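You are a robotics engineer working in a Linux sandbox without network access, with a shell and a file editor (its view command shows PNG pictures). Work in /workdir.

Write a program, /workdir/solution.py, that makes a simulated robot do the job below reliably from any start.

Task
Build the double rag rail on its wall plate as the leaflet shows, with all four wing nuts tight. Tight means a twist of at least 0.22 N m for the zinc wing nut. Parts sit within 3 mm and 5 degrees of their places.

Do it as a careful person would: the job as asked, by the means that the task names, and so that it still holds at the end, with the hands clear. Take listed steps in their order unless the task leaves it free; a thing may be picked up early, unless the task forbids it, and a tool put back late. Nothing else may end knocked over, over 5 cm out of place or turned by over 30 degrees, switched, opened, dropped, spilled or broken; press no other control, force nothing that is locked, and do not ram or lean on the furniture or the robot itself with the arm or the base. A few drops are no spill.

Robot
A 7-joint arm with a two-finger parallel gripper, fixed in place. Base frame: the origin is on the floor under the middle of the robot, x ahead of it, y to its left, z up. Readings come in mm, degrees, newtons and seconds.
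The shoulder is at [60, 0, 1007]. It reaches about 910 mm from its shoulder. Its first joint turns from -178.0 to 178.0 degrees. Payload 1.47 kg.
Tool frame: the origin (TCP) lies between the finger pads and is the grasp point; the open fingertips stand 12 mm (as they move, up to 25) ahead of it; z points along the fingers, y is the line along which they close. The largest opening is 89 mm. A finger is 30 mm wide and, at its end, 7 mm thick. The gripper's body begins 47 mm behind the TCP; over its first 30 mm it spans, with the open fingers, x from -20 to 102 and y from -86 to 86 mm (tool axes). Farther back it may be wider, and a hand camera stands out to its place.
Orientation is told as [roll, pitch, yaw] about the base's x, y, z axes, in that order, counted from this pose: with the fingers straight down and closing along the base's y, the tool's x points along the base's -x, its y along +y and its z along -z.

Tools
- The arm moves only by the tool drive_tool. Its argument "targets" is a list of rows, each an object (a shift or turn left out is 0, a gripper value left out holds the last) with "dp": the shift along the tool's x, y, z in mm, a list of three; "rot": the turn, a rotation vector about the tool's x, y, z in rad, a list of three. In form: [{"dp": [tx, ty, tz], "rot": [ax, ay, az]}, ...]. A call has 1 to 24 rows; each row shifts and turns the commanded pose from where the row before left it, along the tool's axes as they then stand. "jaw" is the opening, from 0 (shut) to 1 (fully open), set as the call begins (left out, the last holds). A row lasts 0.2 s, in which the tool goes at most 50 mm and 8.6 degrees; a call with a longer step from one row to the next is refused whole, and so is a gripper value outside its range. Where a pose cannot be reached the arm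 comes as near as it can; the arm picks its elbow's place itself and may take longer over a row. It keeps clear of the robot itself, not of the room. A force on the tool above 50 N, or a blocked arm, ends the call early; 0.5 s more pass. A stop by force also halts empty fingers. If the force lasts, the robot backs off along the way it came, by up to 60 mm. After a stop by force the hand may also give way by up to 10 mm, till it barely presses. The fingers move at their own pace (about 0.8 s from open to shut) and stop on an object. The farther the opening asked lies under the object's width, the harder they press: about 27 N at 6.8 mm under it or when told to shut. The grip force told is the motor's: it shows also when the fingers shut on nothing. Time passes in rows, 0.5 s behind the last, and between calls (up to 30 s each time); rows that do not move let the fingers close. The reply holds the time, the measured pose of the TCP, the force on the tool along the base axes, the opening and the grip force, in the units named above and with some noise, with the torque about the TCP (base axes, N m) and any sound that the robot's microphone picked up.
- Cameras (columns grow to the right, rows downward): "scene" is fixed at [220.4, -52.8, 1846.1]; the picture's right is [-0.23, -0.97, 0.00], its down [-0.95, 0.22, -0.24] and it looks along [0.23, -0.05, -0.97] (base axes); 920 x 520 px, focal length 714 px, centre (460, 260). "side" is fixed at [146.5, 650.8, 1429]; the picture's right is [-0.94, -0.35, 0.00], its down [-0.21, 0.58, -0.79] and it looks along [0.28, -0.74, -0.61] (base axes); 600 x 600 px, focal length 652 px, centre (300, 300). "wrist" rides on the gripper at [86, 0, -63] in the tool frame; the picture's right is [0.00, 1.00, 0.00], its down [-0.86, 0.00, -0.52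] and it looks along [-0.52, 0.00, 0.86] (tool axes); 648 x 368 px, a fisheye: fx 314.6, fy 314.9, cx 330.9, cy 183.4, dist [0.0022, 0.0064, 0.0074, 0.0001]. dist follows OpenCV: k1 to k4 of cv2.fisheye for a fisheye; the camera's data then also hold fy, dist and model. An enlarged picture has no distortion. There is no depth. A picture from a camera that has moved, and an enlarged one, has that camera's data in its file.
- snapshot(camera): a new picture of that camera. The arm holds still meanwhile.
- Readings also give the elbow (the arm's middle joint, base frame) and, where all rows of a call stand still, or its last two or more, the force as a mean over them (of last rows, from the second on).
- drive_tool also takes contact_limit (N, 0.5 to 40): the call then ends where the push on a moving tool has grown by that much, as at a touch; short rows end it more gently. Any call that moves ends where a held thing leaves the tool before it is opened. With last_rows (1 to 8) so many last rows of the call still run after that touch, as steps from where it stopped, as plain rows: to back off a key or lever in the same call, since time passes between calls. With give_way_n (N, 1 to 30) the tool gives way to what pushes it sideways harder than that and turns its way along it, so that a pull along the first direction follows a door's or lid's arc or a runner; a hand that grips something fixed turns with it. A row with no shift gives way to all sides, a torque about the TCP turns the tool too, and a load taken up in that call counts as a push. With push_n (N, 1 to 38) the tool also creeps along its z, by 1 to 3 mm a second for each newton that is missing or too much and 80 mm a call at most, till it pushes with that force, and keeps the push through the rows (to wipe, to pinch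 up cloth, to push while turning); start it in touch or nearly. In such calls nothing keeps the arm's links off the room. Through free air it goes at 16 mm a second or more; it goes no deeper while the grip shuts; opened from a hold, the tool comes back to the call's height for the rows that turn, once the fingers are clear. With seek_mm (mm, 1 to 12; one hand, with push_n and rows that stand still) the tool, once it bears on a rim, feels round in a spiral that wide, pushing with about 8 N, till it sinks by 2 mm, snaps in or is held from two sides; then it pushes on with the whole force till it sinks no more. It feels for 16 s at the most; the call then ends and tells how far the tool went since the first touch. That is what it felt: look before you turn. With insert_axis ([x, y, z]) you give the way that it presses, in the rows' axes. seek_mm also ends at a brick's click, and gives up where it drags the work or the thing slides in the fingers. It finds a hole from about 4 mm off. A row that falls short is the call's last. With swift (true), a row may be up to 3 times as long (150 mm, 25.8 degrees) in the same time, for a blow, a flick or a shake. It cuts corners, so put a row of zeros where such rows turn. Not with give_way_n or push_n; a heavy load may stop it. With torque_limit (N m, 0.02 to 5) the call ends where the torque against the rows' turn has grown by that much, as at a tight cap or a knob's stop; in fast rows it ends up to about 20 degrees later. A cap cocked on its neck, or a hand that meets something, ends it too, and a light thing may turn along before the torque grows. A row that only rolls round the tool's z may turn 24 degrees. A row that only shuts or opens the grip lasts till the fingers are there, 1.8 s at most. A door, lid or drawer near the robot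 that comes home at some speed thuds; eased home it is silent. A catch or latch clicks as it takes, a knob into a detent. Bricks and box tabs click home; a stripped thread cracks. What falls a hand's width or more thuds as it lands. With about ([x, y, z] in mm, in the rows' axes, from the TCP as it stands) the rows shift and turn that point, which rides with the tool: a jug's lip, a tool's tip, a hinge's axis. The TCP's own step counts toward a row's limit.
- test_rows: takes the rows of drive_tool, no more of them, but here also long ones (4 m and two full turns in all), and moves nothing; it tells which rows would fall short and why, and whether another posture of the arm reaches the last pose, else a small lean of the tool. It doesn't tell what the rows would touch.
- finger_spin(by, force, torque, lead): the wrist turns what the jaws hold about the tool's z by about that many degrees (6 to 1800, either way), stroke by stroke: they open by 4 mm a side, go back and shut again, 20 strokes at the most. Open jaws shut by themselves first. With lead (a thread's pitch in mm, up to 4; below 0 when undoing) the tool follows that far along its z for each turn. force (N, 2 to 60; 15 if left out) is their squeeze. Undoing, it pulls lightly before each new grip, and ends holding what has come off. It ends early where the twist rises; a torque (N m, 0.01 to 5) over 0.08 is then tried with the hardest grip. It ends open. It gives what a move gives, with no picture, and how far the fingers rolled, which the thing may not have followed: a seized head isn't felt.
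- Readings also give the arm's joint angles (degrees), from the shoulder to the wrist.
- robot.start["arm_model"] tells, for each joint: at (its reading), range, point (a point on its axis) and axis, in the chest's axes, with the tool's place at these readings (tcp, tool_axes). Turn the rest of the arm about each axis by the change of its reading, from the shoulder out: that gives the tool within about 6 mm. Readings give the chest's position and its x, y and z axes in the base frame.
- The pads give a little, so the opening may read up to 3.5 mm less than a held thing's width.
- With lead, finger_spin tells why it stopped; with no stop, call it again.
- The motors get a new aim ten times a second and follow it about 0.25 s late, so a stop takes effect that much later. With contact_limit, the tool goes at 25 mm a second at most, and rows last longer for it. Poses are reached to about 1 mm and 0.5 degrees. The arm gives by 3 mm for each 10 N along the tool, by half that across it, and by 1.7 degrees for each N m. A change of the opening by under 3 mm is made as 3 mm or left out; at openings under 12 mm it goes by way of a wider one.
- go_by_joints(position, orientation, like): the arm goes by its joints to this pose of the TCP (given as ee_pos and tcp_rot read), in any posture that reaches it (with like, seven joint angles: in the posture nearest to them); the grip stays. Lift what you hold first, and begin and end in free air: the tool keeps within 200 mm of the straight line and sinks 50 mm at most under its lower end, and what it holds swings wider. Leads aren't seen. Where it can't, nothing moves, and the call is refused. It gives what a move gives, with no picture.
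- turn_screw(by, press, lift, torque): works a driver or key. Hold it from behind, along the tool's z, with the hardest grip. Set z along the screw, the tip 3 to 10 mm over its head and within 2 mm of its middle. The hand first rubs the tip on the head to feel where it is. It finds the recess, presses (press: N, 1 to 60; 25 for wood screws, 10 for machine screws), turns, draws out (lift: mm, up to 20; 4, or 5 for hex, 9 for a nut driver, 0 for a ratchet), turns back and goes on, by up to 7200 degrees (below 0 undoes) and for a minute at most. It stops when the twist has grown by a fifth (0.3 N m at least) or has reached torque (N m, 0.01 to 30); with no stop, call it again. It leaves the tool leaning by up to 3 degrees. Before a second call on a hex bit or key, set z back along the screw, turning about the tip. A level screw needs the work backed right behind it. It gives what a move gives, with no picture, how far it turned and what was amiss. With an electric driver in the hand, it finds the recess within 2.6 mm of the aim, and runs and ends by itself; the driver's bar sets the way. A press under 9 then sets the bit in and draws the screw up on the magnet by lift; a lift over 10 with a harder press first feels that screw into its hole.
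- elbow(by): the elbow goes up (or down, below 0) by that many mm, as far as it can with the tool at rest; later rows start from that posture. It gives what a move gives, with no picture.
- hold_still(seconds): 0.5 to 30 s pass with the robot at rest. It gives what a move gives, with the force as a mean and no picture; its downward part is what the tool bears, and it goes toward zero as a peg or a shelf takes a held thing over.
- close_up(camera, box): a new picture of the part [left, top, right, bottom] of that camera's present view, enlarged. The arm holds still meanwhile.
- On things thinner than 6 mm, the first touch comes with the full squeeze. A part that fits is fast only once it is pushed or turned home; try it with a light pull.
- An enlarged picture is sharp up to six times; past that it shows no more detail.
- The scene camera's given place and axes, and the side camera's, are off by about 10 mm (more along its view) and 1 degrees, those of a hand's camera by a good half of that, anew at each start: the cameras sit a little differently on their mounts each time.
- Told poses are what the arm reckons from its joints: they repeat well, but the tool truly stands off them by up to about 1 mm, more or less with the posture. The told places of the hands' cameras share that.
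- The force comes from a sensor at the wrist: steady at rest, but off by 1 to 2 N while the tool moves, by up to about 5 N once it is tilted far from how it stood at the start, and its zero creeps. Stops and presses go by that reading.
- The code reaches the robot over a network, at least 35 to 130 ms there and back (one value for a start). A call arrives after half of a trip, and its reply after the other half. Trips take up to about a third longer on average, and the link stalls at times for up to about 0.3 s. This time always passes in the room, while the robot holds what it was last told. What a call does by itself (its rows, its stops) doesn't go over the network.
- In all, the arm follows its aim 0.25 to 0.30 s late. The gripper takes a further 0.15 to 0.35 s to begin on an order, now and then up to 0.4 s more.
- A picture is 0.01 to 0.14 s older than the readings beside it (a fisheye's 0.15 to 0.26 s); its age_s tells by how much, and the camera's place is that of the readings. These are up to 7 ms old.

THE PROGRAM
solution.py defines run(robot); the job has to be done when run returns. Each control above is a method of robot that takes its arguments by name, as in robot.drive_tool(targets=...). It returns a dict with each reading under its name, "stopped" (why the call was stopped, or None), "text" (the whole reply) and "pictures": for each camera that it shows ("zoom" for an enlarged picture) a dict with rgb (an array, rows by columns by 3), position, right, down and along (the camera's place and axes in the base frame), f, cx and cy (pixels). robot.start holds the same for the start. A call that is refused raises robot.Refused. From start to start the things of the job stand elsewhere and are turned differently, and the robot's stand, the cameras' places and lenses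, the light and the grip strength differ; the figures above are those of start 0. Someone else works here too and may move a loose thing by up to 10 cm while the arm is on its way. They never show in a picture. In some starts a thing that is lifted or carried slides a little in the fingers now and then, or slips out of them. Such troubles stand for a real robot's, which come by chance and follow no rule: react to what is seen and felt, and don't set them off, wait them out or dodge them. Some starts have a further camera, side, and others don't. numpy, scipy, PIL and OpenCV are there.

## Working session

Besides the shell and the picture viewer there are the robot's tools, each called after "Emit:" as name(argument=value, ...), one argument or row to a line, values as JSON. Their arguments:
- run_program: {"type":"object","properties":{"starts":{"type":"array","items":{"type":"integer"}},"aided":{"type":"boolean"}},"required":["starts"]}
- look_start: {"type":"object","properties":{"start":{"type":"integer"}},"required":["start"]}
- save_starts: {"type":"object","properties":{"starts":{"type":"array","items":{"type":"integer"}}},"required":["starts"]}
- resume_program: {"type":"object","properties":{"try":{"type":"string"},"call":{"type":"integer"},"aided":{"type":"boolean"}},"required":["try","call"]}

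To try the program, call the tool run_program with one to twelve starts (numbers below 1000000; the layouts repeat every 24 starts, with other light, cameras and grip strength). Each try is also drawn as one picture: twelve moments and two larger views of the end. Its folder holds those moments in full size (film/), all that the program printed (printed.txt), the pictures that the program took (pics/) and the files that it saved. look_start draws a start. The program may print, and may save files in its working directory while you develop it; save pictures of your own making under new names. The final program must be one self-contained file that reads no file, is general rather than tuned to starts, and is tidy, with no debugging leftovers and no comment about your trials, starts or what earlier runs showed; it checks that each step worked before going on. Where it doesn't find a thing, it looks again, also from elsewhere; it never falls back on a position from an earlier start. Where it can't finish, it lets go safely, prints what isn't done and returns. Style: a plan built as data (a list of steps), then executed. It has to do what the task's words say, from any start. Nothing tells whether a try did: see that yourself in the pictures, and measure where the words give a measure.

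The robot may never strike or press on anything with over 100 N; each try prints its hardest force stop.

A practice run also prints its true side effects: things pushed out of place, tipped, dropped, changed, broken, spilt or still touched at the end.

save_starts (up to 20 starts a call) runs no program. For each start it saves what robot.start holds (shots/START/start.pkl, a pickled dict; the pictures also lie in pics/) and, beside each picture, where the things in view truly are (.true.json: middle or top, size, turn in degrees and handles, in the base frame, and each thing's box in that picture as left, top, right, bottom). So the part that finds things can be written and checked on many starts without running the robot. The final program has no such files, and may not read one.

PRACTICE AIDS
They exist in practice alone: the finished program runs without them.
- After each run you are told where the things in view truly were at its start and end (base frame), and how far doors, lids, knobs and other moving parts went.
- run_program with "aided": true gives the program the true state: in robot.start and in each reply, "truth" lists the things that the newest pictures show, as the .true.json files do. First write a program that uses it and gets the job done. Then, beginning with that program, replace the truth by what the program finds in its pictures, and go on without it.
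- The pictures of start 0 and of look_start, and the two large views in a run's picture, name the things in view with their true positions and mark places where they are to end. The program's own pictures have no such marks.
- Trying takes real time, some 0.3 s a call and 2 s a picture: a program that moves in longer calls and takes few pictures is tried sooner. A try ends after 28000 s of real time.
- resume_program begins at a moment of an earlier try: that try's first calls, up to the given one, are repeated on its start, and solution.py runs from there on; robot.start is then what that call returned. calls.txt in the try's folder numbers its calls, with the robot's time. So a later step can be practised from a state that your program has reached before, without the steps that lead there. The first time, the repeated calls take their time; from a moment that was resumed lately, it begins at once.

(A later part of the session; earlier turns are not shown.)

```bash
cd /workdir; cut -c1-230 runs/035_start58/log.txt | sed -n 55,140p; cat runs/035_start58/printed.txt | tail -20
```

```text
 47 c274 t392 seated h 0.0 [-0.2, 0.0, -0.1] 0.00 [-0.2  0.4 -0. ] [-0.2  0.1 -0.4]
 48 c279 t396 check lower saddle 0.85 [ 0.4 -0.9 -0.4] [-0.1  0.   0.4]
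##### 4 put on the left lower saddle True t 396.5 cpu 59
== checkpoint 4 call 279
 49 c280 t396 grasp open 38 width 26 bite 11.5 polar [717.  72. 779.   5.  -9.  32.] 0.00 [-0.  -0.  22.7] [-179.3    0.   -15.7]
 50 c284 t402 hover lower saddle 0.77 [285.9 683.9 756.7] [  0.4  -0.1 103.1] moved [-0.5 -0.1 -0.1] [0.1 0.  0. ]
 51 c288 t410 shut width 26.1 force 23.2 [-0.3, 0.2, -0.2] 0.00 [ 0.6 -0.2 21.7] [-179.1   -0.   -15.4]
 52 c292 t415 held lower saddle 0.80 [-0.1 -0.  22.6] [179.2  -0.1  16.1] moved [-0.8  0.2  0.9] [-0.3 -0.4 -0.1]
 53 c296 t420 held lower saddle 0.78 [-0.  -0.1 22.6] [-179.2    0.   -16. ] moved [ 0.1 -0.  -0.1] [0.1 0.  0. ]
 54 c297 t420 plate  0.78 [465.4 397.1 748.9] [  0.1  -0.1 -41.9] moved [ 0.4  0.2 -0. ] [ 0.  -0.2  0.1]
 55 c305 t429 entered [-0.3, 0.2, -0.3] 0.00 [  6.9  -0.1 -39.8] [-0.4 -0.1  0.2]
 56 c306 t433 seated h 0.0 [-0.1, 0.5, 1.7] 0.00 [ 0.3  0.2 -0.4] [-0.4 -0.1  0.2]
 57 c311 t437 check lower saddle 0.87 [ 0.1 -0.6  0.2] [-0.1  0.2 -0.3]
##### 5 put on the right lower saddle True t 437.3 cpu 60
== checkpoint 5 call 311
 58 c312 t437 grasp open 28 width 16 bite 9.0 polar [391.  48. 778.   0.  -0.  87.] 0.00 [-0.   0.  18.1] [   0.  -180.     0.1]
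 59 c317 t444 hover rail bar 0.83 [321.9 289.9 759.7] [  0.3   0.4 -45.2] moved [ 0.7 -0.9 -0.4] [ 0.3  0.3 -0. ]
 60 c323 t455 shut width 15.9 force 23.2 [-0.2, -0.4, 0.5] 0.00 [ 1.2  0.7 16.8] [  -0.  -180.     0.6]
 61 c327 t460 cap unmoved 0.91 0.91 [-2.2  0.1  1.2] [0. 0. 0.]
 62 c331 t466 cap unmoved 0.88 0.88 [-1.9  0.1  1. ] [0. 0. 0.]
 63 c332 t466 plate  0.72 [463.7 397.  748.8] [  0.1  -0.1 -42.2] moved [-1.7 -0.1 -0.1] [ 0.  -0.  -0.3]
 64 c338 t473 entered [-0.1, -0.3, -1.0] 0.00 [ -0.1  -0.3 -36.7] [-0.  -0.1  0.2]
 65 c339 t477 seated h 0.0 [-1.0, -0.8, 3.5] 0.00 [ 0.1 -0.5 -1.4] [-0.  -0.   0.2]
 66 c350 t488 bar shade 0.37 0.42 [0.  0.5 0. ] [0. 0. 0.]
##### 6 lay in the far rail bar True t 488.1 cpu 62
== checkpoint 6 call 350
 67 c351 t488 grasp open 28 width 16 bite 9.0 polar [326.  50. 769.   0.  -0.  84.] 0.00 [-0.   0.  18.1] [  -0.  -180.     0.1]
 68 c356 t496 hover rail bar 0.81 [269.7 250.  750.9] [  0.2   0.3 -46.1] moved [ 1.1 -1.1 -0.1] [0.2 0.2 0. ]
 69 c360 t504 shut width 15.9 force 23.3 [-0.5, -0.4, 0.7] 0.00 [ 1.2 -0.4 17.5] [   0.2 -179.8    0.3]
 70 c364 t509 cap unmoved 0.88 0.88 [-2.4  0.1  0.7] [0. 0. 0.]
 71 c368 t516 cap unmoved 0.89 0.89 [-1.9  0.1  0.5] [0. 0. 0.]
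 72 c369 t516 plate  0.70 [464.1 408.9 754. ] [  0.1  -0.1 -39.7] moved [ 0.4 12.   5.2] [ 0.1 -0.   2.5]
 73 c373 t521 entered [-0.3, -0.1, -1.1] 0.00 [ -0.4  -0.4 -36.8] [ 0.   0.1 -0. ]
 74 c374 t524 seated h 0.0 [-2.0, -1.7, 5.6] 0.00 [-0.4 -0.1 -3.2] [ 0.   0.6 -0.3]
 75 c385 t536 bar shade 0.32 0.35 [-0.5 -0.4  0. ] [0. 0. 0.]
##### 7 lay in the near rail bar True t 536.5 cpu 63
== checkpoint 7 call 385
 76 c386 t536 grasp open 38 width 26 bite 7.0 polar [586.  21. 782.  -0.  -1.  24.] 0.00 [ 0.  -0.  25.3] [-180.   -0.    0.]
 77 c390 t541 hover upper clamp 0.78 [606.  214.9 756.8] [ 0.2 -0.7 45.8] moved [ 0.   0.1 -0.2] [ 0.5 -0.   0.1]
 78 c394 t550 shut width 26.1 force 23.1 [-0.3, 0.1, -0.1] 0.00 [-0.6  0.1 24.9] [-179.8   -0.2    0.4]
 79 c398 t554 held upper clamp 0.78 [-1.1 -0.1 26. ] [-179.7    0.2   -0.9] moved [-0.6 -0.2  1.1] [ 0.1 -0.8 -0.3]
 80 c402 t558 held upper clamp 0.74 [-1.1 -0.1 26. ] [-179.7    0.2   -0.9] moved [ 0. -0. -0.] [-0. -0.  0.]
 81 c403 t558 plate  0.36 [468.6 397.9 760.6] [  0.2  -0.1 -40.9] moved [  4.5 -11.    6.6] [ 0.1 -0.  -1.2]
 82 c403 t558 !!! put on the left upper clamp: the wall plate is not where it was 0.00 [0. 0. 0.] [0. 0. 0.]
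 83 c407 t563 held upper clamp 0.75 [-1.1 -0.1 26. ] [-179.7    0.2   -0.9] moved [-0.  0.  0.] [-0. -0.  0.]
 84 c408 t563 berth [400.  54. 782.   1.  -0.  75.] 0.00 [295.1 323.8 756.5] [ -0.  -0. 129.]
   call 412 drive_tool {'contact_limit': np.float64(3.0570756379264474)} t: 574.4 | ee_pos: [294.7, 325.3, 781.8] | tcp_rot: [0.3, 0.6, -51.1] | contact_force: [0.0, 0.0, 0.5] | ft_torque: [-0.03, -0.04, 0.02] | gripper_width: 26.
   call 413 drive_tool {'contact_limit': np.float64(3.0570756379264474)} t: 575.7 | ee_pos: [294.2, 325.0, 781.8] | tcp_rot: [0.3, 0.6, -51.2] | contact_force: [-0.5, 0.0, 0.2] | ft_torque: [-0.04, -0.06, 0.0] | gripper_width: 26.
 85 c413 t576 short  -0.68 [294.8 324.4 755.8] [ -0.   -0.  128.9]
 86 c437 t603 plate  0.42 [466.3 398.5 756.9] [  0.1  -0.1 -41.6] moved [  2.1 -10.4   2.8] [-0.   0.1 -1.9]
 87 c441 t606 plate  0.54 [466.  398.  754.4] [  0.1  -0.1 -41.8] moved [  1.9 -11.    0.3] [ 0.   0.  -2.1]
 88 c449 t615 examine upper clamp 0.70 [294.6 324.7 756.9] [  0.3  -0.4 128.9]
 89 c450 t615 grasp open 38 width 26 bite 7.0 polar [400.  54. 782.   0.  -0.  75.] 0.00 [ 0.  -0.  25.3] [180.  -0.   0.]
 90 c454 t624 hover upper clamp 0.77 [294.8 324.7 756.7] [  0.7  -0.6 128.9] moved [ 0.2  0.1 -0.2] [0.3 0.3 0.1]
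 91 c458 t632 shut width 26.1 force 23.1 [-0.3, 0.1, 0.1] 0.00 [-0.1 -0.5 24.1] [-180.     0.1    0.2]
 92 c462 t637 held upper clamp 0.78 [-0.6 -0.  25. ] [-179.7    0.2   -1. ] moved [-0.5  0.5  0.9] [ 0.2 -0.8 -0.1]
 93 c466 t641 held upper clamp 0.75 [-0.5 -0.1 24.9] [-179.7    0.2   -1.1] moved [ 0.1 -0.1 -0.1] [ 0. -0.  0.]
 94 c467 t641 plate  0.43 [465.9 396.  754.2] [  0.2  -0.1 -42.6] moved [-0.1 -1.9 -0.1] [ 0.  -0.  -0.8]
 95 c467 t641 !!! put on the left upper clamp: the wall plate is not where it was 0.00 [0. 0. 0.] [0. 0. 0.]
 96 c471 t646 held upper clamp 0.75 [-0.5 -0.1 24.9] [-179.7    0.2   -1.1] moved [-0. -0.  0.] [ 0. -0.  0.]
 97 c472 t646 berth [400.  54. 781.   1.  -0.  75.] 0.00 [295.1 323.8 756.5] [  0.   0. 129.]
   call 480 drive_tool {'contact_limit': np.float64(3.067474094686847)} t: 661.0 | ee_pos: [295.4, 324.8, 780.9] | tcp_rot: [0.4, 0.8, -51.1] | contact_force: [-0.4, 0.0, 0.7] | ft_torque: [-0.1, -0.11, 0.0] | gripper_width: 26.1 
   call 481 drive_tool {'contact_limit': np.float64(3.067474094686847)} t: 662.5 | ee_pos: [294.6, 324.4, 780.8] | tcp_rot: [0.4, 0.7, -51.1] | contact_force: [-0.6, 0.1, 0.9] | ft_torque: [-0.11, -0.08, -0.01] | gripper_width: 26
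 98 c481 t662 short  -0.61 [294.8 324.3 755.9] [ -0.1  -0.1 129. ]
 99 c505 t688 plate  0.55 [465.8 397.7 754.3] [  0.2  -0.1 -41.9] moved [-0.2 -0.2 -0.1] [ 0.  -0.  -0.1]
100 c513 t698 examine upper clamp 0.70 [294.6 324.5 756.7] [  0.2  -0.2 129. ]
101 c514 t698 grasp open 38 width 26 bite 7.0 polar [400.  54. 782.   0.  -0.  75.] 0.00 [-0.   0.  25.3] [-180.   -0.   -0.]
102 c518 t706 hover upper clamp 0.80 [294.6 324.5 756.6] [  0.5  -0.5 129. ] moved [ 0.  -0.1 -0.1] [ 0.3  0.2 -0. ]
103 c522 t714 shut width 26.1 force 22.4 [-0.5, 0.3, 0.0] 0.00 [-0.5 -0.2 24.6] [179.9  -0.2  -0.2]
104 c526 t719 held upper clamp 0.79 [-1.  -0.  25.5] [-179.9    0.    -0.7] moved [-0.5  0.1  0.9] [ 0.2 -0.6  0.1]
105 c530 t724 held upper clamp 0.75 [-0.9 -0.1 25.4] [-179.9    0.    -0.8] moved [ 0.1 -0.1 -0.1] [ 0. -0. -0.]
106 c531 t724 plate  0.41 [465.9 395.9 754.3] [  0.2  -0.1 -42.6] moved [ 0.1 -1.8 -0. ] [ 0.  -0.  -0.7]
107 c531 t724 !!! put on the left upper clamp: the wall plate is not where it was 0.00 [0. 0. 0.] [0. 0. 0.]
108 c535 t728 held upper clamp 0.74 [-1.  -0.1 25.5] [-179.9    0.    -0.9] moved [-0.  0.  0.] [-0. -0. -0.]
109 c536 t728 berth [400.  54. 782.   0.  -0.  75.] 0.00 [295.1 323.8 756.5] [  0.  -0. 129.]
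   call 540 drive_tool {'contact_limit': np.float64(3.0485534898028006)} t: 739.5 | ee_pos: [294.7, 324.4, 781.6] | tcp_rot: [-0.1, 0.8, -51.1] | contact_force: [-0.3, 0.0, 0.4] | ft_torque: [-0.06, -0.09, 0.01] | gripper_width: 2
   call 541 drive_tool {'contact_limit': np.float64(3.0485534898028006)} t: 740.9 | ee_pos: [294.5, 324.4, 781.3] | tcp_rot: [-0.1, 0.5, -51.1] | contact_force: [-0.4, -0.1, 0.1] | ft_torque: [-0.05, -0.06, 0.0] | gripper_width: 2
110 c541 t741 short  -0.66 [294.9 323.7 755.8] [  0.1   0.3 128.9]
111 c565 t768 plate  0.55 [466.1 397.7 754.2] [  0.2  -0.1 -41.9] moved [ 0.3 -0.  -0.1] [ 0. -0.  0.]
112 c573 t777 examine upper clamp 0.67 [294.8 324.3 756.7] [  0.1  -0.3 128.9]
113 c574 t777 grasp open 38 width 26 bite 7.0 polar [400.  54. 782.   0.  -0.  75.] 0.00 [-0.   0.  25.3] [180.   0.   0.]
114 c578 t785 hover upper clamp 0.79 [294.7 324.5 756.6] [  0.6  -0.5 129. ] moved [-0.1  0.1 -0.1] [0.3 0.3 0.1]
115 c582 t793 shut width 26.1 force 22.9 [-0.5, 0.2, 0.4] 0.00 [ 0.1  0.2 25.3] [179.9  -0.   -0.7]
116 c586 t798 held upper clamp 0.79 [-0.7 -0.  26.2] [-179.9   -0.    -0.4] moved [-0.7 -0.2  0.9] [ 0.2 -0.7  0. ]
117 c590 t803 held upper clamp 0.75 [-0.6 -0.1 26.1] [-179.9   -0.    -0.4] moved [ 0.1 -0.1 -0.1] [ 0.1 -0.  -0. ]
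118 c591 t803 plate  0.40 [466.1 396.2 753.9] [  0.3  -0.2 -42.6] moved [-0.  -1.5 -0.2] [ 0.1 -0.  -0.7]
Could not put on the left upper clamp: the wall plate is not where it was.
Could not put on the left upper clamp: the wall plate is not where it was.
Could not put on the left upper clamp: the wall plate is not where it was.
Could not put on the left upper clamp: the wall plate is not where it was.
Could not put on the left upper clamp: the wall plate is not where it was.
Could not put on the left upper clamp: the wall plate is not where it was.
Could not put on the left upper clamp: the wall plate is not where it was.
Could not put on the left upper clamp: the wall plate is not where it was.
Not done: put on the left upper clamp; put on the right upper clamp; put on the left steel strap; put on the right steel strap; centre the far rail bar; centre the near rail bar; screw on the near left wing nut; screw on the far left wing nut; screw on the near right wing nut; screw on the far right wing nut; check that the near left wing nut is still tight; check that the far left wing nut is still tight; check that the near right wing nut is still tight; check that the far right wing nut is still tight.
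```

```bash
cd /workdir; cat src/70_work.py src/72_find.py
```

```text
# ---------------------------------------------------------------------------
# Getting about
# ---------------------------------------------------------------------------

TRAVEL_Z = BOARD_Z + 103.0      # nothing of the hand or its load travels lower
LOOK_DISTANCE = 220.0


class Mover:
    def __init__(self, robot):
        self.arm = Arm(robot)
        self.eye = Eye(self.arm)
        self.scene = Scene()
        self.held = None        # the part in the hand
        self.grip = None        # its pose in the tool's frame
        self.tried = []         # holds that were tried for the step at hand and came to nothing
        self.tile_offsets = itertools.cycle([(0, 0, 0), (-40, -45, 0), (40, 40, 0)])

    def lifted(self, T):
        """The pose, raised as far as it takes to travel safely."""
        points = np.vstack([hand_points(round(self.arm.opening))[0]]
                           + ([apply(self.grip, corners(self.held.kind.size))] if self.held else []))
        points = apply(T, points)
        return shift(Z * max(0, TRAVEL_Z - points[:, 2].min(), 15 - self.scene.over_clutter(points).min())) @ T

    def aloft(self, T):
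        """The pose lifted, and drawn in a little where it would else be out of reach."""
        high = self.lifted(T)
        excess = np.clip(self.arm.span(high) - 636, 0, 0.3 * (high[2, 3] - T[2, 3]))
        return shift(-excess * bearing(self.radial(T[:3, 3]))) @ high

    def rise(self, least=0.0):
        """Lifts the hand clear of everything on the board."""
        self.arm.line(self.aloft(shift(Z * least) @ self.arm.aim))

    def route(self, goal):
        """Up, round and down."""
        start = self.arm.aim
        high = self.aloft(start)
        marks = [start, high] + [self.lifted(T) for T in self.arm.swing(high, self.aloft(goal))] + [goal]
        legs = [straight(a, b, 45.0, 8.4) for a, b in zip(marks, marks[1:]) if not np.allclose(a, b)]
        return sum(legs, []) or [goal]

    def mend_posture(self):
        arm = self.arm
        if arm.twisted:
            LOG("twisted", str(arm.reply["joint angles"]), 0, arm.pose)
            _, angle, *_, spin = arm.polar(arm.aim)
            arm.drive(self.route(arm.from_polar([560, angle, TABLE_Z + 380, 0, 0, spin])))
            if arm.pose[2, 3] > TABLE_Z + 300:
                arm.untwist()
            LOG("untwisted", str(arm.reply["joint angles"]), 0, arm.pose)

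    def travel(self, goal):
        self.mend_posture()
        if not self.arm.drive(self.route(goal)):
            raise Setback(f"the arm did not get through: {self.arm.reply['stopped'] or 'out of reach'}")
        self.arm.raise_elbow()

    def can_reach(self, goal, *then):
        self.mend_posture()
        return self.arm.reaches(self.route(goal) + list(then))

    def travel_to_one_of(self, goals):
        for goal in itertools.islice((T for T in goals if self.arm.strain(T) < 1.2), 12):
            if self.can_reach(goal):
                return self.travel(goal)
        raise Setback("no place to look from is in reach")

    def go_and_face(self, point, camera_heading, distance=LOOK_DISTANCE, tip=0.0):
        """Brings the camera before a point, if it can with this heading and the tool tipped so far toward it."""
        out = bearing(self.radial(point))
        options = []
        for swerve, outward, back in itertools.product((0, 20, -20, 45, -45, 90, -90, 180), (0, 15, 30, -15), (0, 40)):
            angle = camera_heading + swerve
            lean = np.cross(bearing(angle), Z) * tip + np.cross(out, Z) * outward
            T = self.eye.station(point, distance + back, angle, lean)
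            high = self.lifted(T)
            cost = abs(swerve) / 60 + abs(outward) / 30 + back / 60 + 3 * self.arm.strain(high)
            options.append((cost + (high[2, 3] - T[2, 3]) / 15, high))
        self.travel_to_one_of(cheapest(options))

    def radial(self, point):
        return heading(point - self.arm.shoulder)

    def look_at(self, points, pad, part=None, plate=True):
        return self.eye.look(points, pad, self.scene.solids(part, plate))


def cheapest(options):
    """The options of (cost, option) pairs, the cheapest first."""
    return [option for _, option in sorted(options, key=lambda pair: pair[0])]


# ---------------------------------------------------------------------------
# Finding the board, the plate and the parts
# ---------------------------------------------------------------------------

GOOD_FIT, FAIR_FIT = 0.42, 0.31


class Finder(Mover):
    def get_bearings(self):
        """Finds the board and the plate, and learns from the plate how the camera sits on the hand."""
        for angle in (10, -20, 40):
            point = self.arm.shoulder * [1, 1, 0] + bearing(angle) * 400 + Z * BOARD_Z
            self.travel_to_one_of(self.eye.overhead(point, height, angle) for height in (520, 470))
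            score, board = find_board(self.eye.look(point, 700), self.arm.shoulder)
            if score > 0.55:
                break
        else:
            raise Setback("the board is not to be seen")
        board = facing_away(board)
        views = self.tiles(board)
        survey = Survey(views, board)
        self.scene.chart, self.scene.clutter = survey.chart, survey.clutter()
        self.scene.plate = self.calibrate(facing_away(survey.plate()))
        for view in views:
            view.camera = view.tool @ self.eye.mount
        guesses = [board @ shift([x, y, 0]) @ turn(Z * yaw)
                   for x in (-27, -9, 9, 27) for y in (-12, 12) for yaw in (-2, 0, 2)]
        self.scene.board, _ = best(fit(BOARD, T, views, (14, 9, 6, 4, 2.5, 1.5), (60, 60, 0.01, 0.01, 0.01, 10))
                                   for T in guesses)
        self.take_stock(views)
        if len(self.scene.parts) < sum(KIT.values()):
            self.take_stock(self.tiles(self.scene.board))

    def tiles(self, board):
        """Views straight down on the board, from end to end, and each time from other places."""
        views, away, offset = [], heading(board[:3, 1]), next(self.tile_offsets)
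        for x in (-345, -115, 115, 345):
            point = apply(board, np.add([x, 10, 0], offset))
            self.travel_to_one_of(self.eye.overhead(point, height, away + swerve)
                                  for height in (450, 390) for swerve in (0, 25, -25))
            views.append(self.eye.look(point, 270))
        return views

    def calibrate(self, plate):
        side = min((-1, 1), key=lambda s: norm(apply(plate, X * s * STUD_X) - self.arm.shoulder))
        foot = shift([side * STUD_X, 0, 45])
        sightings = []
        for angle, tip in ((0, 28), (-100, 0), (-90, 28), (0, 0), (90, 28), (100, 0)):
            point = (plate @ foot)[:3, 3]
            self.go_and_face(point, heading(plate[:3, 1]) + angle, 215, tip)
            view = self.eye.look(point, 85)
            guesses = [T @ turn(Z * yaw, foot[:3, 3]) for T in along_sight(plate, view, range(-48, 49, 6))
                       for yaw in (-2.5, 0, 2.5)]
            seen, score = best(fits(PLATE, guesses, [view], 35, 10))
            if score > 0.55:
                sightings.append((view.tool, inv(view.camera) @ seen))
        while len(sightings) >= 4:
            plate, misses = self.eye.calibrate(sightings, apply(foot, corners((55, 100, 60))))
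            if misses.max() < 0.8:
                return plate
            del sightings[misses.argmax()]
        raise Setback("the wall plate is not to be seen clearly")

    def take_stock(self, views):
        """Finds the loose parts: spots on the tiles, each looked at closely unless it is known already."""
        scene = self.scene
        survey = Survey(views, scene.board)
        scene.chart, scene.clutter = survey.chart, survey.clutter()
        known = [part for part in scene.parts if not part.built and count(part.kind, scene.parts) <= KIT[part.kind]]
        scene.parts = [part for part in scene.parts if part.built]
        for x in (-STUD_X, STUD_X):
            survey.strike(apply(scene.plate @ shift([x, 0, 52]), corners((56, 116, 66))), views)
        for part in scene.parts:
            survey.strike(part.outline, views)
        for colour in dict.fromkeys(kind.colour for kind in KIT):
            alike = [part for part in known if part.kind.colour == colour]
            missing = (sum(KIT[kind] for kind in KIT if kind.colour == colour)
                       - sum(part.kind.colour == colour for part in scene.parts))
            found = self.confirm(colour, [scene.grounded(T) for T in survey.spots(colour, missing + 4)], alike)
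            new = (part for part in found if all(norm(part.place - other.place) > 8 for other in scene.parts))
            for part in itertools.islice(new, max(missing, 0)):
                scene.parts.append(part)
                survey.strike(part.outline, views)
        if len(scene.parts) == sum(KIT.values()):
            del scene.lost[:-1]

    def confirm(self, colour, spots, known):
        """Yields the parts of a colour that lie at the spots or where parts were known.

        Should that not be enough, it looks more widely there and where parts were lost; doubtful parts come last.
        """
        leads, doubtful = [], []
        for spot in spots + [flat(part.pose) for part in known]:
            same = [part for part in known if 0 < norm((part.place - spot[:3, 3])[:2]) < 10]
            part, score = (same[0], 1.0) if same else self.examine(colour, spot, NEAR)
            if score > GOOD_FIT:
                yield part
            else:
                leads.append((-score, spot))
                doubtful += [(-score, part)] * int(score > FAIR_FIT)
        for part in (part for part in self.scene.lost if part.kind.colour == colour):
            leads += [(-FAIR_FIT, self.scene.grounded(part.pose)), (-FAIR_FIT, flat(part.pose))]
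        for spot in cheapest(leads):
            part, score = self.examine(colour, spot, WIDE)
            if score > GOOD_FIT:
                yield part
            doubtful += [(-score, part)] * int(score > FAIR_FIT)
        yield from cheapest(doubtful)

    def examine(self, colour, spot, radius):
        """Looks from two sides at where a part of this colour seems to lie; returns the best fit and its score."""
        point, radial = spot[:3, 3], self.radial(spot[:3, 3])
        size = next(kind.size for kind in KIT if kind.colour == colour)
        lengthwise = radial + wrap(2 * (heading(spot[:3, 0]) - radial)) / 2
        across = lengthwise - math.copysign(75, lengthwise - radial)
        stations = {"small": ((radial - 35, LOOK_DISTANCE, 20), (radial + 45, LOOK_DISTANCE, 0)),
                    "capped": ((lengthwise, 300, 25), (across, 300, 0))
                    }.get(colour, ((lengthwise, LOOK_DISTANCE, 15), (across, LOOK_DISTANCE, 0)))
        views = []
        for station in stations:
            self.go_and_face(point, *station)
            views.append(self.look_at(apply(spot, corners(size)), radius + 1))
        part, score = self.scene.identify(colour, spot, views, radius)
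        if score > 0.2 and norm((part.place - point)[:2]) > radius / 2:     # it may lie farther off still
            part, score = best([(part, score), self.scene.identify(colour, flat(part.pose), views, NEAR)])
        LOG("examine", part.kind.name, score, part.pose, views, part.kind.shape)
        return part, score

    def find_again(self, part):
        """Looks anew at a part that may have moved a little."""
        self.scene.parts.remove(part)
        for radius in (NEAR, WIDE):
            found, score = self.examine(part.kind.colour, flat(part.pose), radius)
            if score > FAIR_FIT and found.kind is part.kind:
                self.scene.parts.append(found)
                return found
        raise Setback(f"the {part.kind.name} is not where it was")

    def sight_plate(self, side):
        """Measures the plate afresh by one of its feet, from where the hand is; tells whether it was seen."""
        foot = apply(self.scene.plate @ shift([side * STUD_X, 0, 52]), corners((55, 115, 66)))
        view = self.look_at(foot, 5, plate=False)
        if self.held:
            view.solids += self.held.kind.shape.solids_at(view.tool @ self.grip)
        slack = (10, 10, 0.5, 0.15, 0.15, 3)
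        T, score = best([fit(PLATE, self.scene.plate, [view], FINE[1:], slack),
                         *fits(PLATE, [self.scene.plate], [view], 12, slack=slack)])
        LOG("plate", "", score, T, [view], PLATE, self.scene.plate)
        if score > 0.5:
            self.scene.move_plate(T)
        return score > 0.5

    def find_plate_again(self, views):
        """Looks for the plate where it was, and then where the tiles show it."""
        known = self.scene.plate
        shown = shift(Z * (known[2, 3] - BOARD_Z)) @ Survey(views, self.scene.board).plate()
        shown = shown if np.dot(shown[:3, 0], known[:3, 0]) > 0 else shown @ turn(Z * 180)
        for guess, side in itertools.product((known, shown), (-1, 1)):
            self.scene.move_plate(guess)
            self.go_and_face(apply(guess, [side * STUD_X, 0, 45]), heading(guess[:3, 1]), 215, 15)
            if self.sight_plate(side):
                return
        self.scene.move_plate(known)
        raise Setback("the wall plate is not to be seen clearly")
```

```bash
cd /workdir; cat src/30_fit.py; cat tmp/mont.py; python3 tmp/mont.py 035 start58 63 72 75 81 86 87
```

```text
# ---------------------------------------------------------------------------
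# Pictures, and fitting shapes to their edges
# ---------------------------------------------------------------------------

FINE = (3.0, 2.0, 1.4, 0.9, 0.6)    # how far (mm) a fit looks for edges, round by round


def camera_pose(picture):
    axes = np.column_stack([picture["right"], picture["down"], picture["along"]])
    return pose(Rotation.from_matrix(axes).as_matrix(), picture["position"])


class View:
    """A picture without distortion, with its camera's pose and the solids known to block the sight."""

    def __init__(self, picture, tool, mount, solids):
        self.tool, self.camera = tool, tool @ mount
        self.f, self.centre = picture["f"], np.array([picture["cx"], picture["cy"]]) - 0.5
        self.rgb = cv2.GaussianBlur(picture["rgb"].astype(np.float32), (0, 0), 0.7)
        self.tone = np.sqrt(self.rgb + 4.0)
        self.size = np.array(self.rgb.shape[1::-1])
        self.solids = [solid for solid in solids if self.takes_in(solid.corners)]

    def takes_in(self, points):
        px = self.pixels(points)
        return np.all(px.max(0) > 0) and np.all(px.min(0) < self.size)

    def pixels(self, points):
        q = apply(inv(self.camera), points)
        return q[..., :2] / np.maximum(q[..., 2:], 1e-3) * self.f + self.centre

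    def shows(self, points, margin=3):
        px = self.pixels(points)
        inside = np.all((px > margin) & (px < self.size - 1 - margin), axis=1)
        inside[inside] = ~hidden(points[inside], self.solids, self.camera[:3, 3])
        return inside

    def sample(self, image, px):
        px = px.astype(np.float32)
        return cv2.remap(image, px[..., 0], px[..., 1], cv2.INTER_LINEAR, borderMode=cv2.BORDER_REPLICATE)

    def shade(self, points):
        """How bright the picture is at these points, as a share of its bright parts."""
        red = self.rgb[..., 0]
        return np.median(self.sample(red, self.pixels(points)[None])) / np.percentile(red, 85)

    def visible_edges(self, shape, T):
        eye = apply(inv(T), self.camera[:3, 3])
        points, tangents = shape.edges_from(eye)
        world = apply(T, points)
        seen = ~hidden(points, shape.solids, eye) & self.shows(world)
        seen &= norm(np.cross(tangents, unit(eye - points)), axis=1) > 0.25
        return world[seen], tangents[seen] @ T[:3, :3].T

    def edge_maps(self):
        """For eight directions, how near each pixel of a picture a third the size is to an edge across them."""
        small = cv2.resize(self.tone, None, fx=1 / 3, fy=1 / 3, interpolation=cv2.INTER_AREA)
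        dx, dy = cv2.Sobel(small, -1, 1, 0, scale=0.25), cv2.Sobel(small, -1, 0, 1, scale=0.25)
        maps = np.array([norm(dx * math.cos(a) + dy * math.sin(a), axis=2) for a in np.arange(8) * math.pi / 8])
        strongest = maps.max(0) + 1e-6
        ridge = np.maximum(strongest - 0.6 * cv2.blur(strongest, (7, 7)) - 0.1, 0)
        maps = (maps / strongest) ** 8 * ridge / (ridge + 0.3)
        return np.array([cv2.GaussianBlur(cv2.dilate(m, np.ones((3, 3))), (0, 0), 1.0) for m in maps])

    def slide(self, shape, T, radius):
        """Slides the shape across the picture by up to radius mm to where its edges match best.

        Returns the match (0 to 1) and the new pose.
        """
        points, tangents = self.visible_edges(shape, T)
        if len(points) < 20:
            return 0.0, T
        px = self.pixels(points)
        along = self.pixels(points + 0.1 * tangents) - px
        direction = np.round(np.arctan2(-along[:, 0], along[:, 1]) * 8 / math.pi).astype(int) % 8
        cell = 3 * apply(inv(self.camera), points)[:, 2].mean() / self.f
        steps = np.arange(-int(radius / cell / 2), int(radius / cell / 2) + 1) * 2
        columns, rows = (np.clip(np.round((px[:, i, None] - 1) / 3).astype(int) + steps, 0,
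                                 self.edge_maps.shape[2 - i] - 1) for i in (0, 1))
        match = self.edge_maps[direction[:, None, None], rows[:, :, None], columns[:, None, :]].mean(0)
        row, column = np.unravel_index(match.argmax(), match.shape)
        way = self.camera[:3, :2] @ steps[[column, row]] * cell
        return float(match.max()), shift(way) @ T

    def find_edges(self, points, tangents, reach):
        """Looks across each edge sample for steps in the picture, up to reach mm to either side.

        Returns the steps' offsets (pixels) and strengths (0 to 1), and how each sample's own
        offset grows as it moves in the base frame.
        """
        px = self.pixels(points)
        along = unit(self.pixels(points + 0.1 * tangents) - px)
        across = along[:, ::-1] * [1, -1]
        gain = np.column_stack([np.sum((self.pixels(points + 0.1 * a) - px) * across, 1) * 10 for a in (X, Y, Z)])
        half = int(reach * np.median(norm(gain, axis=1))) + 4
        steps = np.arange(-half, half + 1)
        track = px[:, None] + steps[None, :, None] * across[:, None]
        profile = sum(self.sample(self.tone, track + k * along[:, None]) for k in (-3, -1.5, 0, 1.5, 3)) / 5
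        slope = norm(profile[:, 2:] - profile[:, :-2], axis=2)
        left, mid, right = slope[:, :-2], slope[:, 1:-1], slope[:, 2:]
        peaks = np.where((mid >= left) & (mid > right), mid, 0)
        offsets = steps[2:-2] + 0.5 * (left - right) / np.minimum(left - 2 * mid + right, -1e-6)
        highest = np.argsort(-peaks, axis=1)[:, :5]
        peaks, offsets = np.take_along_axis(peaks, highest, 1), np.take_along_axis(offsets, highest, 1)
        floor = 2.0 * np.percentile(slope, 30) + 0.05
        excess = np.maximum(peaks - floor, 0)
        return np.where(peaks > 0, offsets, 0), excess / (excess + 0.25), gain


def settle_on_edges(jacobian, offsets, strengths, spread, prior, pull):
    """The small motion that lays edge samples on the steps found, by annealed soft matching."""
    motion = np.zeros(jacobian.shape[1])
    for sigma in np.geomspace(max(spread, 1.0), max(spread / 4, 0.8), 8):
        miss = offsets - (jacobian @ motion)[:, None]
        weight = strengths * np.exp(-0.5 * (miss / sigma) ** 2)
        weight /= weight.sum(1, keepdims=True) + 0.15
        total = weight.sum(1)
        motion = np.linalg.solve(jacobian.T @ (jacobian * total[:, None]) / sigma ** 2 + prior,
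                                 jacobian.T @ (weight * offsets).sum(1) / sigma ** 2 + prior @ pull)
    miss = offsets - (jacobian @ motion)[:, None]
    return motion, float(np.mean((strengths * np.exp(-0.5 * (miss / 1.2) ** 2)).max(1)))


def motion_jacobian(points, gain, pivot):
    return np.hstack([gain, np.cross(points - pivot, gain) * math.pi / 180])


def moved(T, motion):
    return shift(motion[:3]) @ turn(motion[3:6], T[:3, 3]) @ T


def fit(shape, guess, views, reaches=FINE, slack=(20, 20, 20, 20, 20, 20)):
    """The pose near guess at which the shape's edges lie on the pictures' edges, and a score of 0 to 1.

    slack tells how far the pose may stray: mm along, then degrees about, the base's x, y and z.
    """
    T, score = guess, 0.0
    prior = np.diag(8.0 / np.square(slack))
    for reach in reaches:
        found = []
        for view in views:
            points, tangents = view.visible_edges(shape, T)
            if len(points) >= 10:
                offsets, strengths, gain = view.find_edges(points, tangents, reach)
                found.append((motion_jacobian(points, gain, T[:3, 3]), offsets, strengths))
        if not found:
            return T, 0.0
        jacobian, offsets, strengths = (np.vstack(part) for part in zip(*found))
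        spread = 0.5 * reach * np.median(norm(jacobian[:, :3], axis=1))
        back = np.concatenate([guess[:3, 3] - T[:3, 3], rotation_of(guess @ inv(T))])
        motion, score = settle_on_edges(jacobian, offsets, strengths, spread, prior, back)
        T = moved(T, motion)
    return T, score


def sighted(shape, T, views, radius):
    """Slides the shape across each view; returns the mean match and the pose where the lines of sight meet."""
    matrix, vector, total = 1e-3 * np.eye(3), 1e-3 * T[:3, 3], 0.0
    for view in views:
        match, slid = view.slide(shape, T, radius)
        sight = unit(slid[:3, 3] - view.camera[:3, 3])
        across = np.eye(3) - np.outer(sight, sight)
        matrix, vector, total = matrix + match * across, vector + match * across @ slid[:3, 3], total + match
    return total / len(views), pose(T[:3, :3], np.linalg.solve(matrix, vector))


def fits(shape, guesses, views, radius, keep=4, **options):
    """Fits, as (pose, score), from the likeliest of the guesses, which may be radius mm off."""
    slid = sorted((sighted(shape, T, views, radius) for T in guesses), key=lambda found: -found[0])
    return [fit(shape, T, views, **options) for _, T in slid[:keep]]


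def best(pairs):
    """Of (thing, score) pairs, the one that scores highest."""
    return max(pairs, key=lambda pair: pair[1])


def along_sight(T, view, offsets):
    """The pose moved away from the camera by each of the offsets."""
    return [shift(view.camera[:3, 2] * offset) @ T for offset in offsets]


import sys,glob,cv2,numpy as np
d=glob.glob(f'/workdir/runs/{int(sys.argv[1]):03d}_*'+(sys.argv[2] if sys.argv[2]!='-' else ''))[0]
ims=[]
for n in sys.argv[3:]:
    f=glob.glob(f'{d}/L{int(n):03d}_*')[0]; im=cv2.imread(f); cv2.putText(im,f.split('/')[-1][:-4],(5,25),0,0.8,(0,255,255),2); ims.append(im)
W=1800; rows=[]; cur=[]
for im in ims:
    if sum(i.shape[1] for i in cur)+im.shape[1]>W and cur: rows.append(cur); cur=[]
    cur.append(im)
rows.append(cur); W=max(sum(i.shape[1] for i in r) for r in rows)
out=np.vstack([np.pad(np.hstack(r),((0,0),(0,W-sum(i.shape[1] for i in r)),(0,0))) for r in rows])
s=min(1,1500/out.shape[1],1300/out.shape[0]); cv2.imwrite('/workdir/tmp/a.png',cv2.resize(out,None,fx=s,fy=s,interpolation=cv2.INTER_AREA))
```

```bash
cd /workdir; cat src/60_scene.py src/25_parts.py
```

```text
# ---------------------------------------------------------------------------
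# What is known of the table
# ---------------------------------------------------------------------------

NEAR, WIDE = 14.0, 38.0     # how far round a spot a part is sought, at first and then


@dataclass(eq=False)
class Part:
    kind: Kind
    pose: np.ndarray
    built: bool = False

    @property
    def place(self):
        return self.pose[:3, 3]

    @property
    def outline(self):
        return apply(self.pose, corners(self.kind.size))

    @property
    def upright(self):
        up = abs(self.pose[2, 2]) if self.kind.two_sided else self.pose[2, 2]
        return self.kind is BAR or up > (0.9 if self.kind is NUT else 0.75)

    def boxes(self):
        if self.kind is BAR:
            level = levelled(self.pose)
            return [(level, (292, 14, 14))] + [(level @ shift(X * x), (18, 22, 22)) for x in (-CAP_X, CAP_X)]
        return [(self.pose, self.kind.size)]


def count(kind, parts):
    return sum(part.kind is kind for part in parts)


@dataclass
class Scene:
    board: np.ndarray = None    # middle of the board's top, y away from the robot
    plate: np.ndarray = None    # middle of the plate's underside, y away from the robot
    parts: list = field(default_factory=list)
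    lost: list = field(default_factory=list)    # parts gone astray, where they were last known
    chart: Chart = None
    clutter: np.ndarray = None  # on the chart: the height to keep above other things

    def loose(self, kind):
        return [part for part in self.parts if part.kind is kind and not part.built]

    def built_at(self, kind, spot):
        """The part of this kind that is built in at a spot of the plate, or None."""
        place = apply(self.plate, [*spot, kind.level])
        return next((part for part in self.parts
                     if part.built and part.kind is kind and norm((part.place - place)[:2]) < 15), None)

    def lose(self, part):
        self.parts.remove(part)
        self.lost.append(Part(part.kind, part.pose))

    def move_plate(self, T):
        for part in self.parts:
            if part.built:
                part.pose = T @ inv(self.plate) @ part.pose
        self.plate = T

    def boxes(self, parts):
        """The board, the plate and these parts as (pose, size)."""
        found = [box for part in parts for box in part.boxes()]
        if self.board is not None:
            found.append((self.board @ shift(-Z * BOARD_SIZE[2] / 2), BOARD_SIZE))
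            found += [(self.board @ shift(place), size) for place, size in BOARD_RESTS]
        if self.plate is not None:
            found.append((self.plate @ shift(Z * PLATE_SIZE[2] / 2), PLATE_SIZE))
            for x in (-STUD_X, STUD_X):
                found.append((self.plate @ shift([x, 0, FOOT_TOP / 2]), (55, 115, FOOT_TOP)))
                found += [(self.plate @ shift([x, y, STUD_TOP / 2]), (8, 8, STUD_TOP)) for y in (-STUD_Y, STUD_Y)]
        return found

    def others(self, part):
        return [other for other in self.parts if other is not part]

    def solids(self, without=None, plate=True):
        """What may hide a thing from the camera."""
        things = [(BOARD, self.board), (PLATE, self.plate if plate else None)]
        things += [(part.kind.shape, part.pose) for part in self.others(without)]
        return [solid for shape, T in things if T is not None for solid in shape.solids_at(T)]

    def over_clutter(self, points):
        if self.clutter is None:
            return points[:, 2] - TABLE_Z
        px = np.clip(self.chart.pixels(points).round().astype(int), 0, np.array(self.chart.shape[::-1]) - 1)
        return points[:, 2] - self.clutter[px[:, 1], px[:, 0]]

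    def distance(self, points, parts, far=40.0):
        """How far each point is from the table, the board, the plate or one of these parts, up to far."""
        nearest = np.minimum(self.over_clutter(points), far)
        low, high = points.min(0) - far, points.max(0) + far
        for T, size in self.boxes(parts):
            extent = np.abs(T[:3, :3]) @ size / 2
            if np.all(T[:3, 3] + extent > low) and np.all(T[:3, 3] - extent < high):
                nearest = np.minimum(nearest, box_distance(points, T, size))
        return nearest

    def room(self, tools, opening, without=None):
        """The room that the hand has to spare at the worst of these poses."""
        points, needed = hand_points(round(opening))
        return min((self.distance(apply(T, points), self.others(without), 25.0) - needed).min() for T in tools)

    def grounded(self, T):
        """The level pose at which a part would come to lie at this place."""
        line = T[:3, 3] * [1, 1, 0] + np.outer(TABLE_Z + np.arange(120), Z)
        free = self.distance(line, [part for part in self.parts if part.built]) > 0
        return pose(flat(T)[:3, :3], line[free.argmax()] + Z * 6)

    def sunk(self, points):
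        """How deep the points reach into the table or the board."""
        in_board = -box_distance(points, self.board @ shift(-Z * 50), BOARD_SIZE + Z * (100 - BOARD_SIZE[2]))
        return max(in_board.max(), TABLE_Z - points[:, 2].min())

    def weigh(self, kind, T, score, views):
        """The part that a fit shows, and its score less what speaks against it: it floats, sinks in or is hidden."""
        skin = apply(T, kind.skin)
        afloat = self.distance(skin, self.parts).min()
        in_sight = np.mean([view.shows(apply(T, kind.shape.points)) for view in views])
        score = (score * min(1.0, in_sight / 0.6) - 0.03 * np.clip(abs(afloat) - 2.5, 0, 4)
                 - 0.06 * max(0.0, self.sunk(skin) - 2.5))
        return Part(kind, shift(-Z * afloat) @ T if abs(afloat) < 2 else T), score

    def identify(self, colour, spot, views, radius):
        """The part of this colour that the views show best near a level pose, and how well they show it."""
        found, built = [], [part for part in self.parts if part.built]
        for kind in (kind for kind in KIT if kind.colour == colour and count(kind, built) < KIT[kind]):
            guesses = [spot @ attitude for attitude in attitudes(kind, radius > NEAR)]
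            if kind is BAR:
                guesses.append(between_caps(spot, views, radius + 10))
            keep = 20 if kind is NUT or radius > NEAR else 8
            found += [self.weigh(kind, T, score, views) for T, score in fits(kind.shape, guesses, views, radius, keep)]
        return best(found)


@functools.lru_cache(maxsize=None)
def attitudes(kind, anyhow):
    """Ways in which a loose part may lie, to start fits from."""
    if kind is NUT:
        return [turn(Z * yaw) @ turn(X * tilt) @ turn(Z * spin) for tilt in range(0, 181, 20)
                for yaw in np.linspace(0, 360, max(1, round(18 * math.sin(math.radians(tilt)))), endpoint=False)
                for spin in range(0, 180, 20)]
    if kind is BAR:
        return [turn([0, pitch, yaw]) for pitch in (range(-18, 19, 2) if anyhow else (0, -2, 2))
                for yaw in (np.arange(-9, 9.1, 1.5) if anyhow else (0, -1.5, 1.5))]
    rolls = (0, -22, 22, 90) + (() if kind.two_sided else (-90, 180)) + ((-45, 45) if anyhow else ())
    yaws, pitches = (range(-24, 25, 8), range(-45, 46, 9)) if anyhow else ((0,), (0, -9, 9))
    return [turn(Z * yaw) @ turn(Y * pitch) @ turn(X * roll) for yaw in yaws for pitch in pitches for roll in rolls]


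def between_caps(spot, views, radius):
    """A bar's pose from its two caps, each sought on its own."""
    a, b = (apply(sighted(CAP, spot @ turn(Z * yaw), views, radius)[1], X * CAP_X) for yaw in (0, 180))
    return levelled(pose(np.column_stack([unit(a - b), Y, Z]), (a + b) / 2))


def levelled(T):
    """The pose rolled about its x axis till its y axis is level."""
    return frame(T[:3, 3], Z - T[2, 0] * T[:3, 0], T[:3, 0])


def flat(T):
    return shift(T[:3, 3]) @ turn(Z * heading(T[:3, 0]))


def facing_away(T):
    """A pose that is the same turned by half a turn, with its y away from the robot."""
    return T if np.dot(T[:2, 1], T[:2, 3]) > 0 else T @ turn(Z * 180)


# ---------------------------------------------------------------------------
# The kit. A part's frame has its origin in the middle, x along it and z up as it is built in.
# ---------------------------------------------------------------------------

TABLE_Z = 740.0
BOARD_SIZE = np.array([750.0, 290.0, 9.0])
BOARD_Z = TABLE_Z + BOARD_SIZE[2]
BOARD_RESTS = ([((x, y, 2.5), (11, 5, 5)) for x in (-137, 137) for y in (-121, -99, -63, -41)]
               + [((x, -72.5, 4.5), (8, 90, 9)) for x in (-335, 335)])
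PLATE_SIZE = np.array([310.0, 135.0, 18.0])
STUD_X, STUD_Y, STUD_TOP = 110.0, 43.0, 85.0
FOOT_TOP = 20.0
GROOVE_Y = 20.0
THREAD_PITCH = 1.25


def board_shape():
    """The board; its origin lies in the middle of its top."""
    shape = Shape(8.0)
    low, high = BOARD_SIZE * [-0.5, -0.5, -1], BOARD_SIZE * [0.5, 0.5, 0]
    shape.box(low, high, edges=False)
    top = corners(BOARD_SIZE * [1, 1, 0])
    for a, b in ((0, 4), (2, 6), (0, 2), (2, 0), (4, 6), (6, 4)):    # the short ends count twice
        shape.line(top[a], top[b])
    return shape


def plate_shape():
    """The wall plate; its origin lies in the middle of its underside."""
    shape = Shape(3.0)
    shape.box(PLATE_SIZE * [-0.5, -0.5, 0], PLATE_SIZE * [0.5, 0.5, 1], edges=False)
    for x in (-STUD_X, STUD_X):
        shape.loop(corners((55, 115, 0))[[0, 2, 6, 4]] + [x, 0, FOOT_TOP])
        for side in (-1, 1):
            for rivet in (-21, 21):
                shape.ring(np.array([x + rivet, 30 * side, FOOT_TOP + 0.2]), Z, 3.5)
            stud = np.array([x, STUD_Y * side, 0])
            shape.rod(stud + Z * FOOT_TOP, stud + Z * (STUD_TOP - 1), 3.85)
            shape.ring(stud + Z * STUD_TOP, Z, 3.0)
    return shape


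def block_shape(width, height, grooves=0):
    """A block with two holes; grooves is 1 for grooves on top, -1 for grooves beneath."""
    shape = Shape(2.5)
    w, h = width / 2, height / 2
    if grooves:
        t = np.radians(np.linspace(3.4, 176.6, 9))
        outline = [[-56, -w, h], [-56, -w, -h], [56, -w, -h], [56, -w, h]]
        outline += [[x + 8.5 * math.cos(a), -w, 8 - 8.5 * math.sin(a)] for x in (GROOVE_Y, -GROOVE_Y) for a in t]
        shape.prism(np.array(outline) * [1, 1, grooves], Y * width, (0, 1, 2, 3, 4, 12, 13, 21))
        for x0, x1, top in ((-56, 56, -0.5), (-56, -28.5, h), (-11.5, 11.5, h), (28.5, 56, h)):
            shape.box((x0, -w, -h * grooves), (x1, w, top * grooves), edges=False)
    else:
        shape.box((-56, -w, -h), (56, w, h))
    for x, z in itertools.product((-STUD_Y, STUD_Y), (-h, h)):
        shape.ring(np.array([x, 0, z]), Z, 4.9)
    return shape


def bar_shape(ends=(-X, X)):
    """A bar is known by its black caps: the tube mirrors what is round it and shows no outline."""
    shape = Shape(1.5)
    shape.solid(X * -128.5 + 8.0 * spokes(X, 24), X * 257)
    for end in ends:
        shape.rod(end * 128.5, end * 143, 11.0)
        for at, radius in ((128.5, 11), (143, 11), (146, 8)):
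            shape.ring(end * at, X, radius)
    return shape


def nut_shape():
    shape = Shape(1.3)
    shape.rod(Z * -9.55, Z * -0.45, 8.0)
    for z, radius in itertools.product((-9.55, -0.45), (4.2, 7.95)):
        shape.ring(Z * z, Z, radius)
    wing = np.array([[x, -2.0, z] for x, z in ((7.4, -7.4), (13.8, -4.8), (18.6, 3.3), (18.4, 5.6), (17.2, 8.2),
                                               (15.9, 9.3), (11.7, 8.7), (10.6, 7.4), (7.3, 0.6))])
    for side in (-1, 1):
        shape.prism(wing * [side, 1, 1], Y * 4, creases=(1,))
        shape.solid(wing * [side, 1, 1], Y * 4)
    return shape


@dataclass(eq=False)
class Kind:
    name: str
    shape: Shape
    size: tuple
    colour: str
    level: float            # height of its middle over the plate's underside, once built in
    bite: float             # how far the fingertips should reach down the faces that they hold
    two_sided: bool = False  # may be built in either face up

    def skin(self):
        """Points on its surface."""
        return self.shape.skin()


BOARD = board_shape()
PLATE = plate_shape()
CAP = bar_shape([X])
CAP_X = 137.0
SPACER = Kind("spacer block", block_shape(26, 20), (112, 26, 20), "pale", 30.0, 13.0, True)
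SADDLE = Kind("lower saddle", block_shape(26, 15, 1), (112, 26, 15), "black", 47.5, 11.5)
BAR = Kind("rail bar", bar_shape(), (292, 22, 22), "capped", 55.0, 9.0, True)
CLAMP = Kind("upper clamp", block_shape(26, 15, -1), (112, 26, 15), "green", 62.5, 7.0)
STRAP = Kind("steel strap", block_shape(25.5, 4), (112, 26, 4), "pale", 72.0, 7.0, True)
NUT = Kind("wing nut", nut_shape(), (38, 16, 20), "small", 84.0, 7.0)

FEET = {"left": (-STUD_X, 0), "right": (STUD_X, 0)}
GROOVES = {"far": (0, GROOVE_Y), "near": (0, -GROOVE_Y)}
STUDS = {f"{row} {side}": (x, y) for side, (x, _) in FEET.items() for row, y in (("near", -STUD_Y), ("far", STUD_Y))}
SPOTS = {CLAMP: FEET, BAR: GROOVES, SADDLE: FEET, SPACER: FEET, STRAP: FEET, NUT: STUDS}    # where on the plate
KIT = {kind: len(spots) for kind, spots in SPOTS.items()}
```

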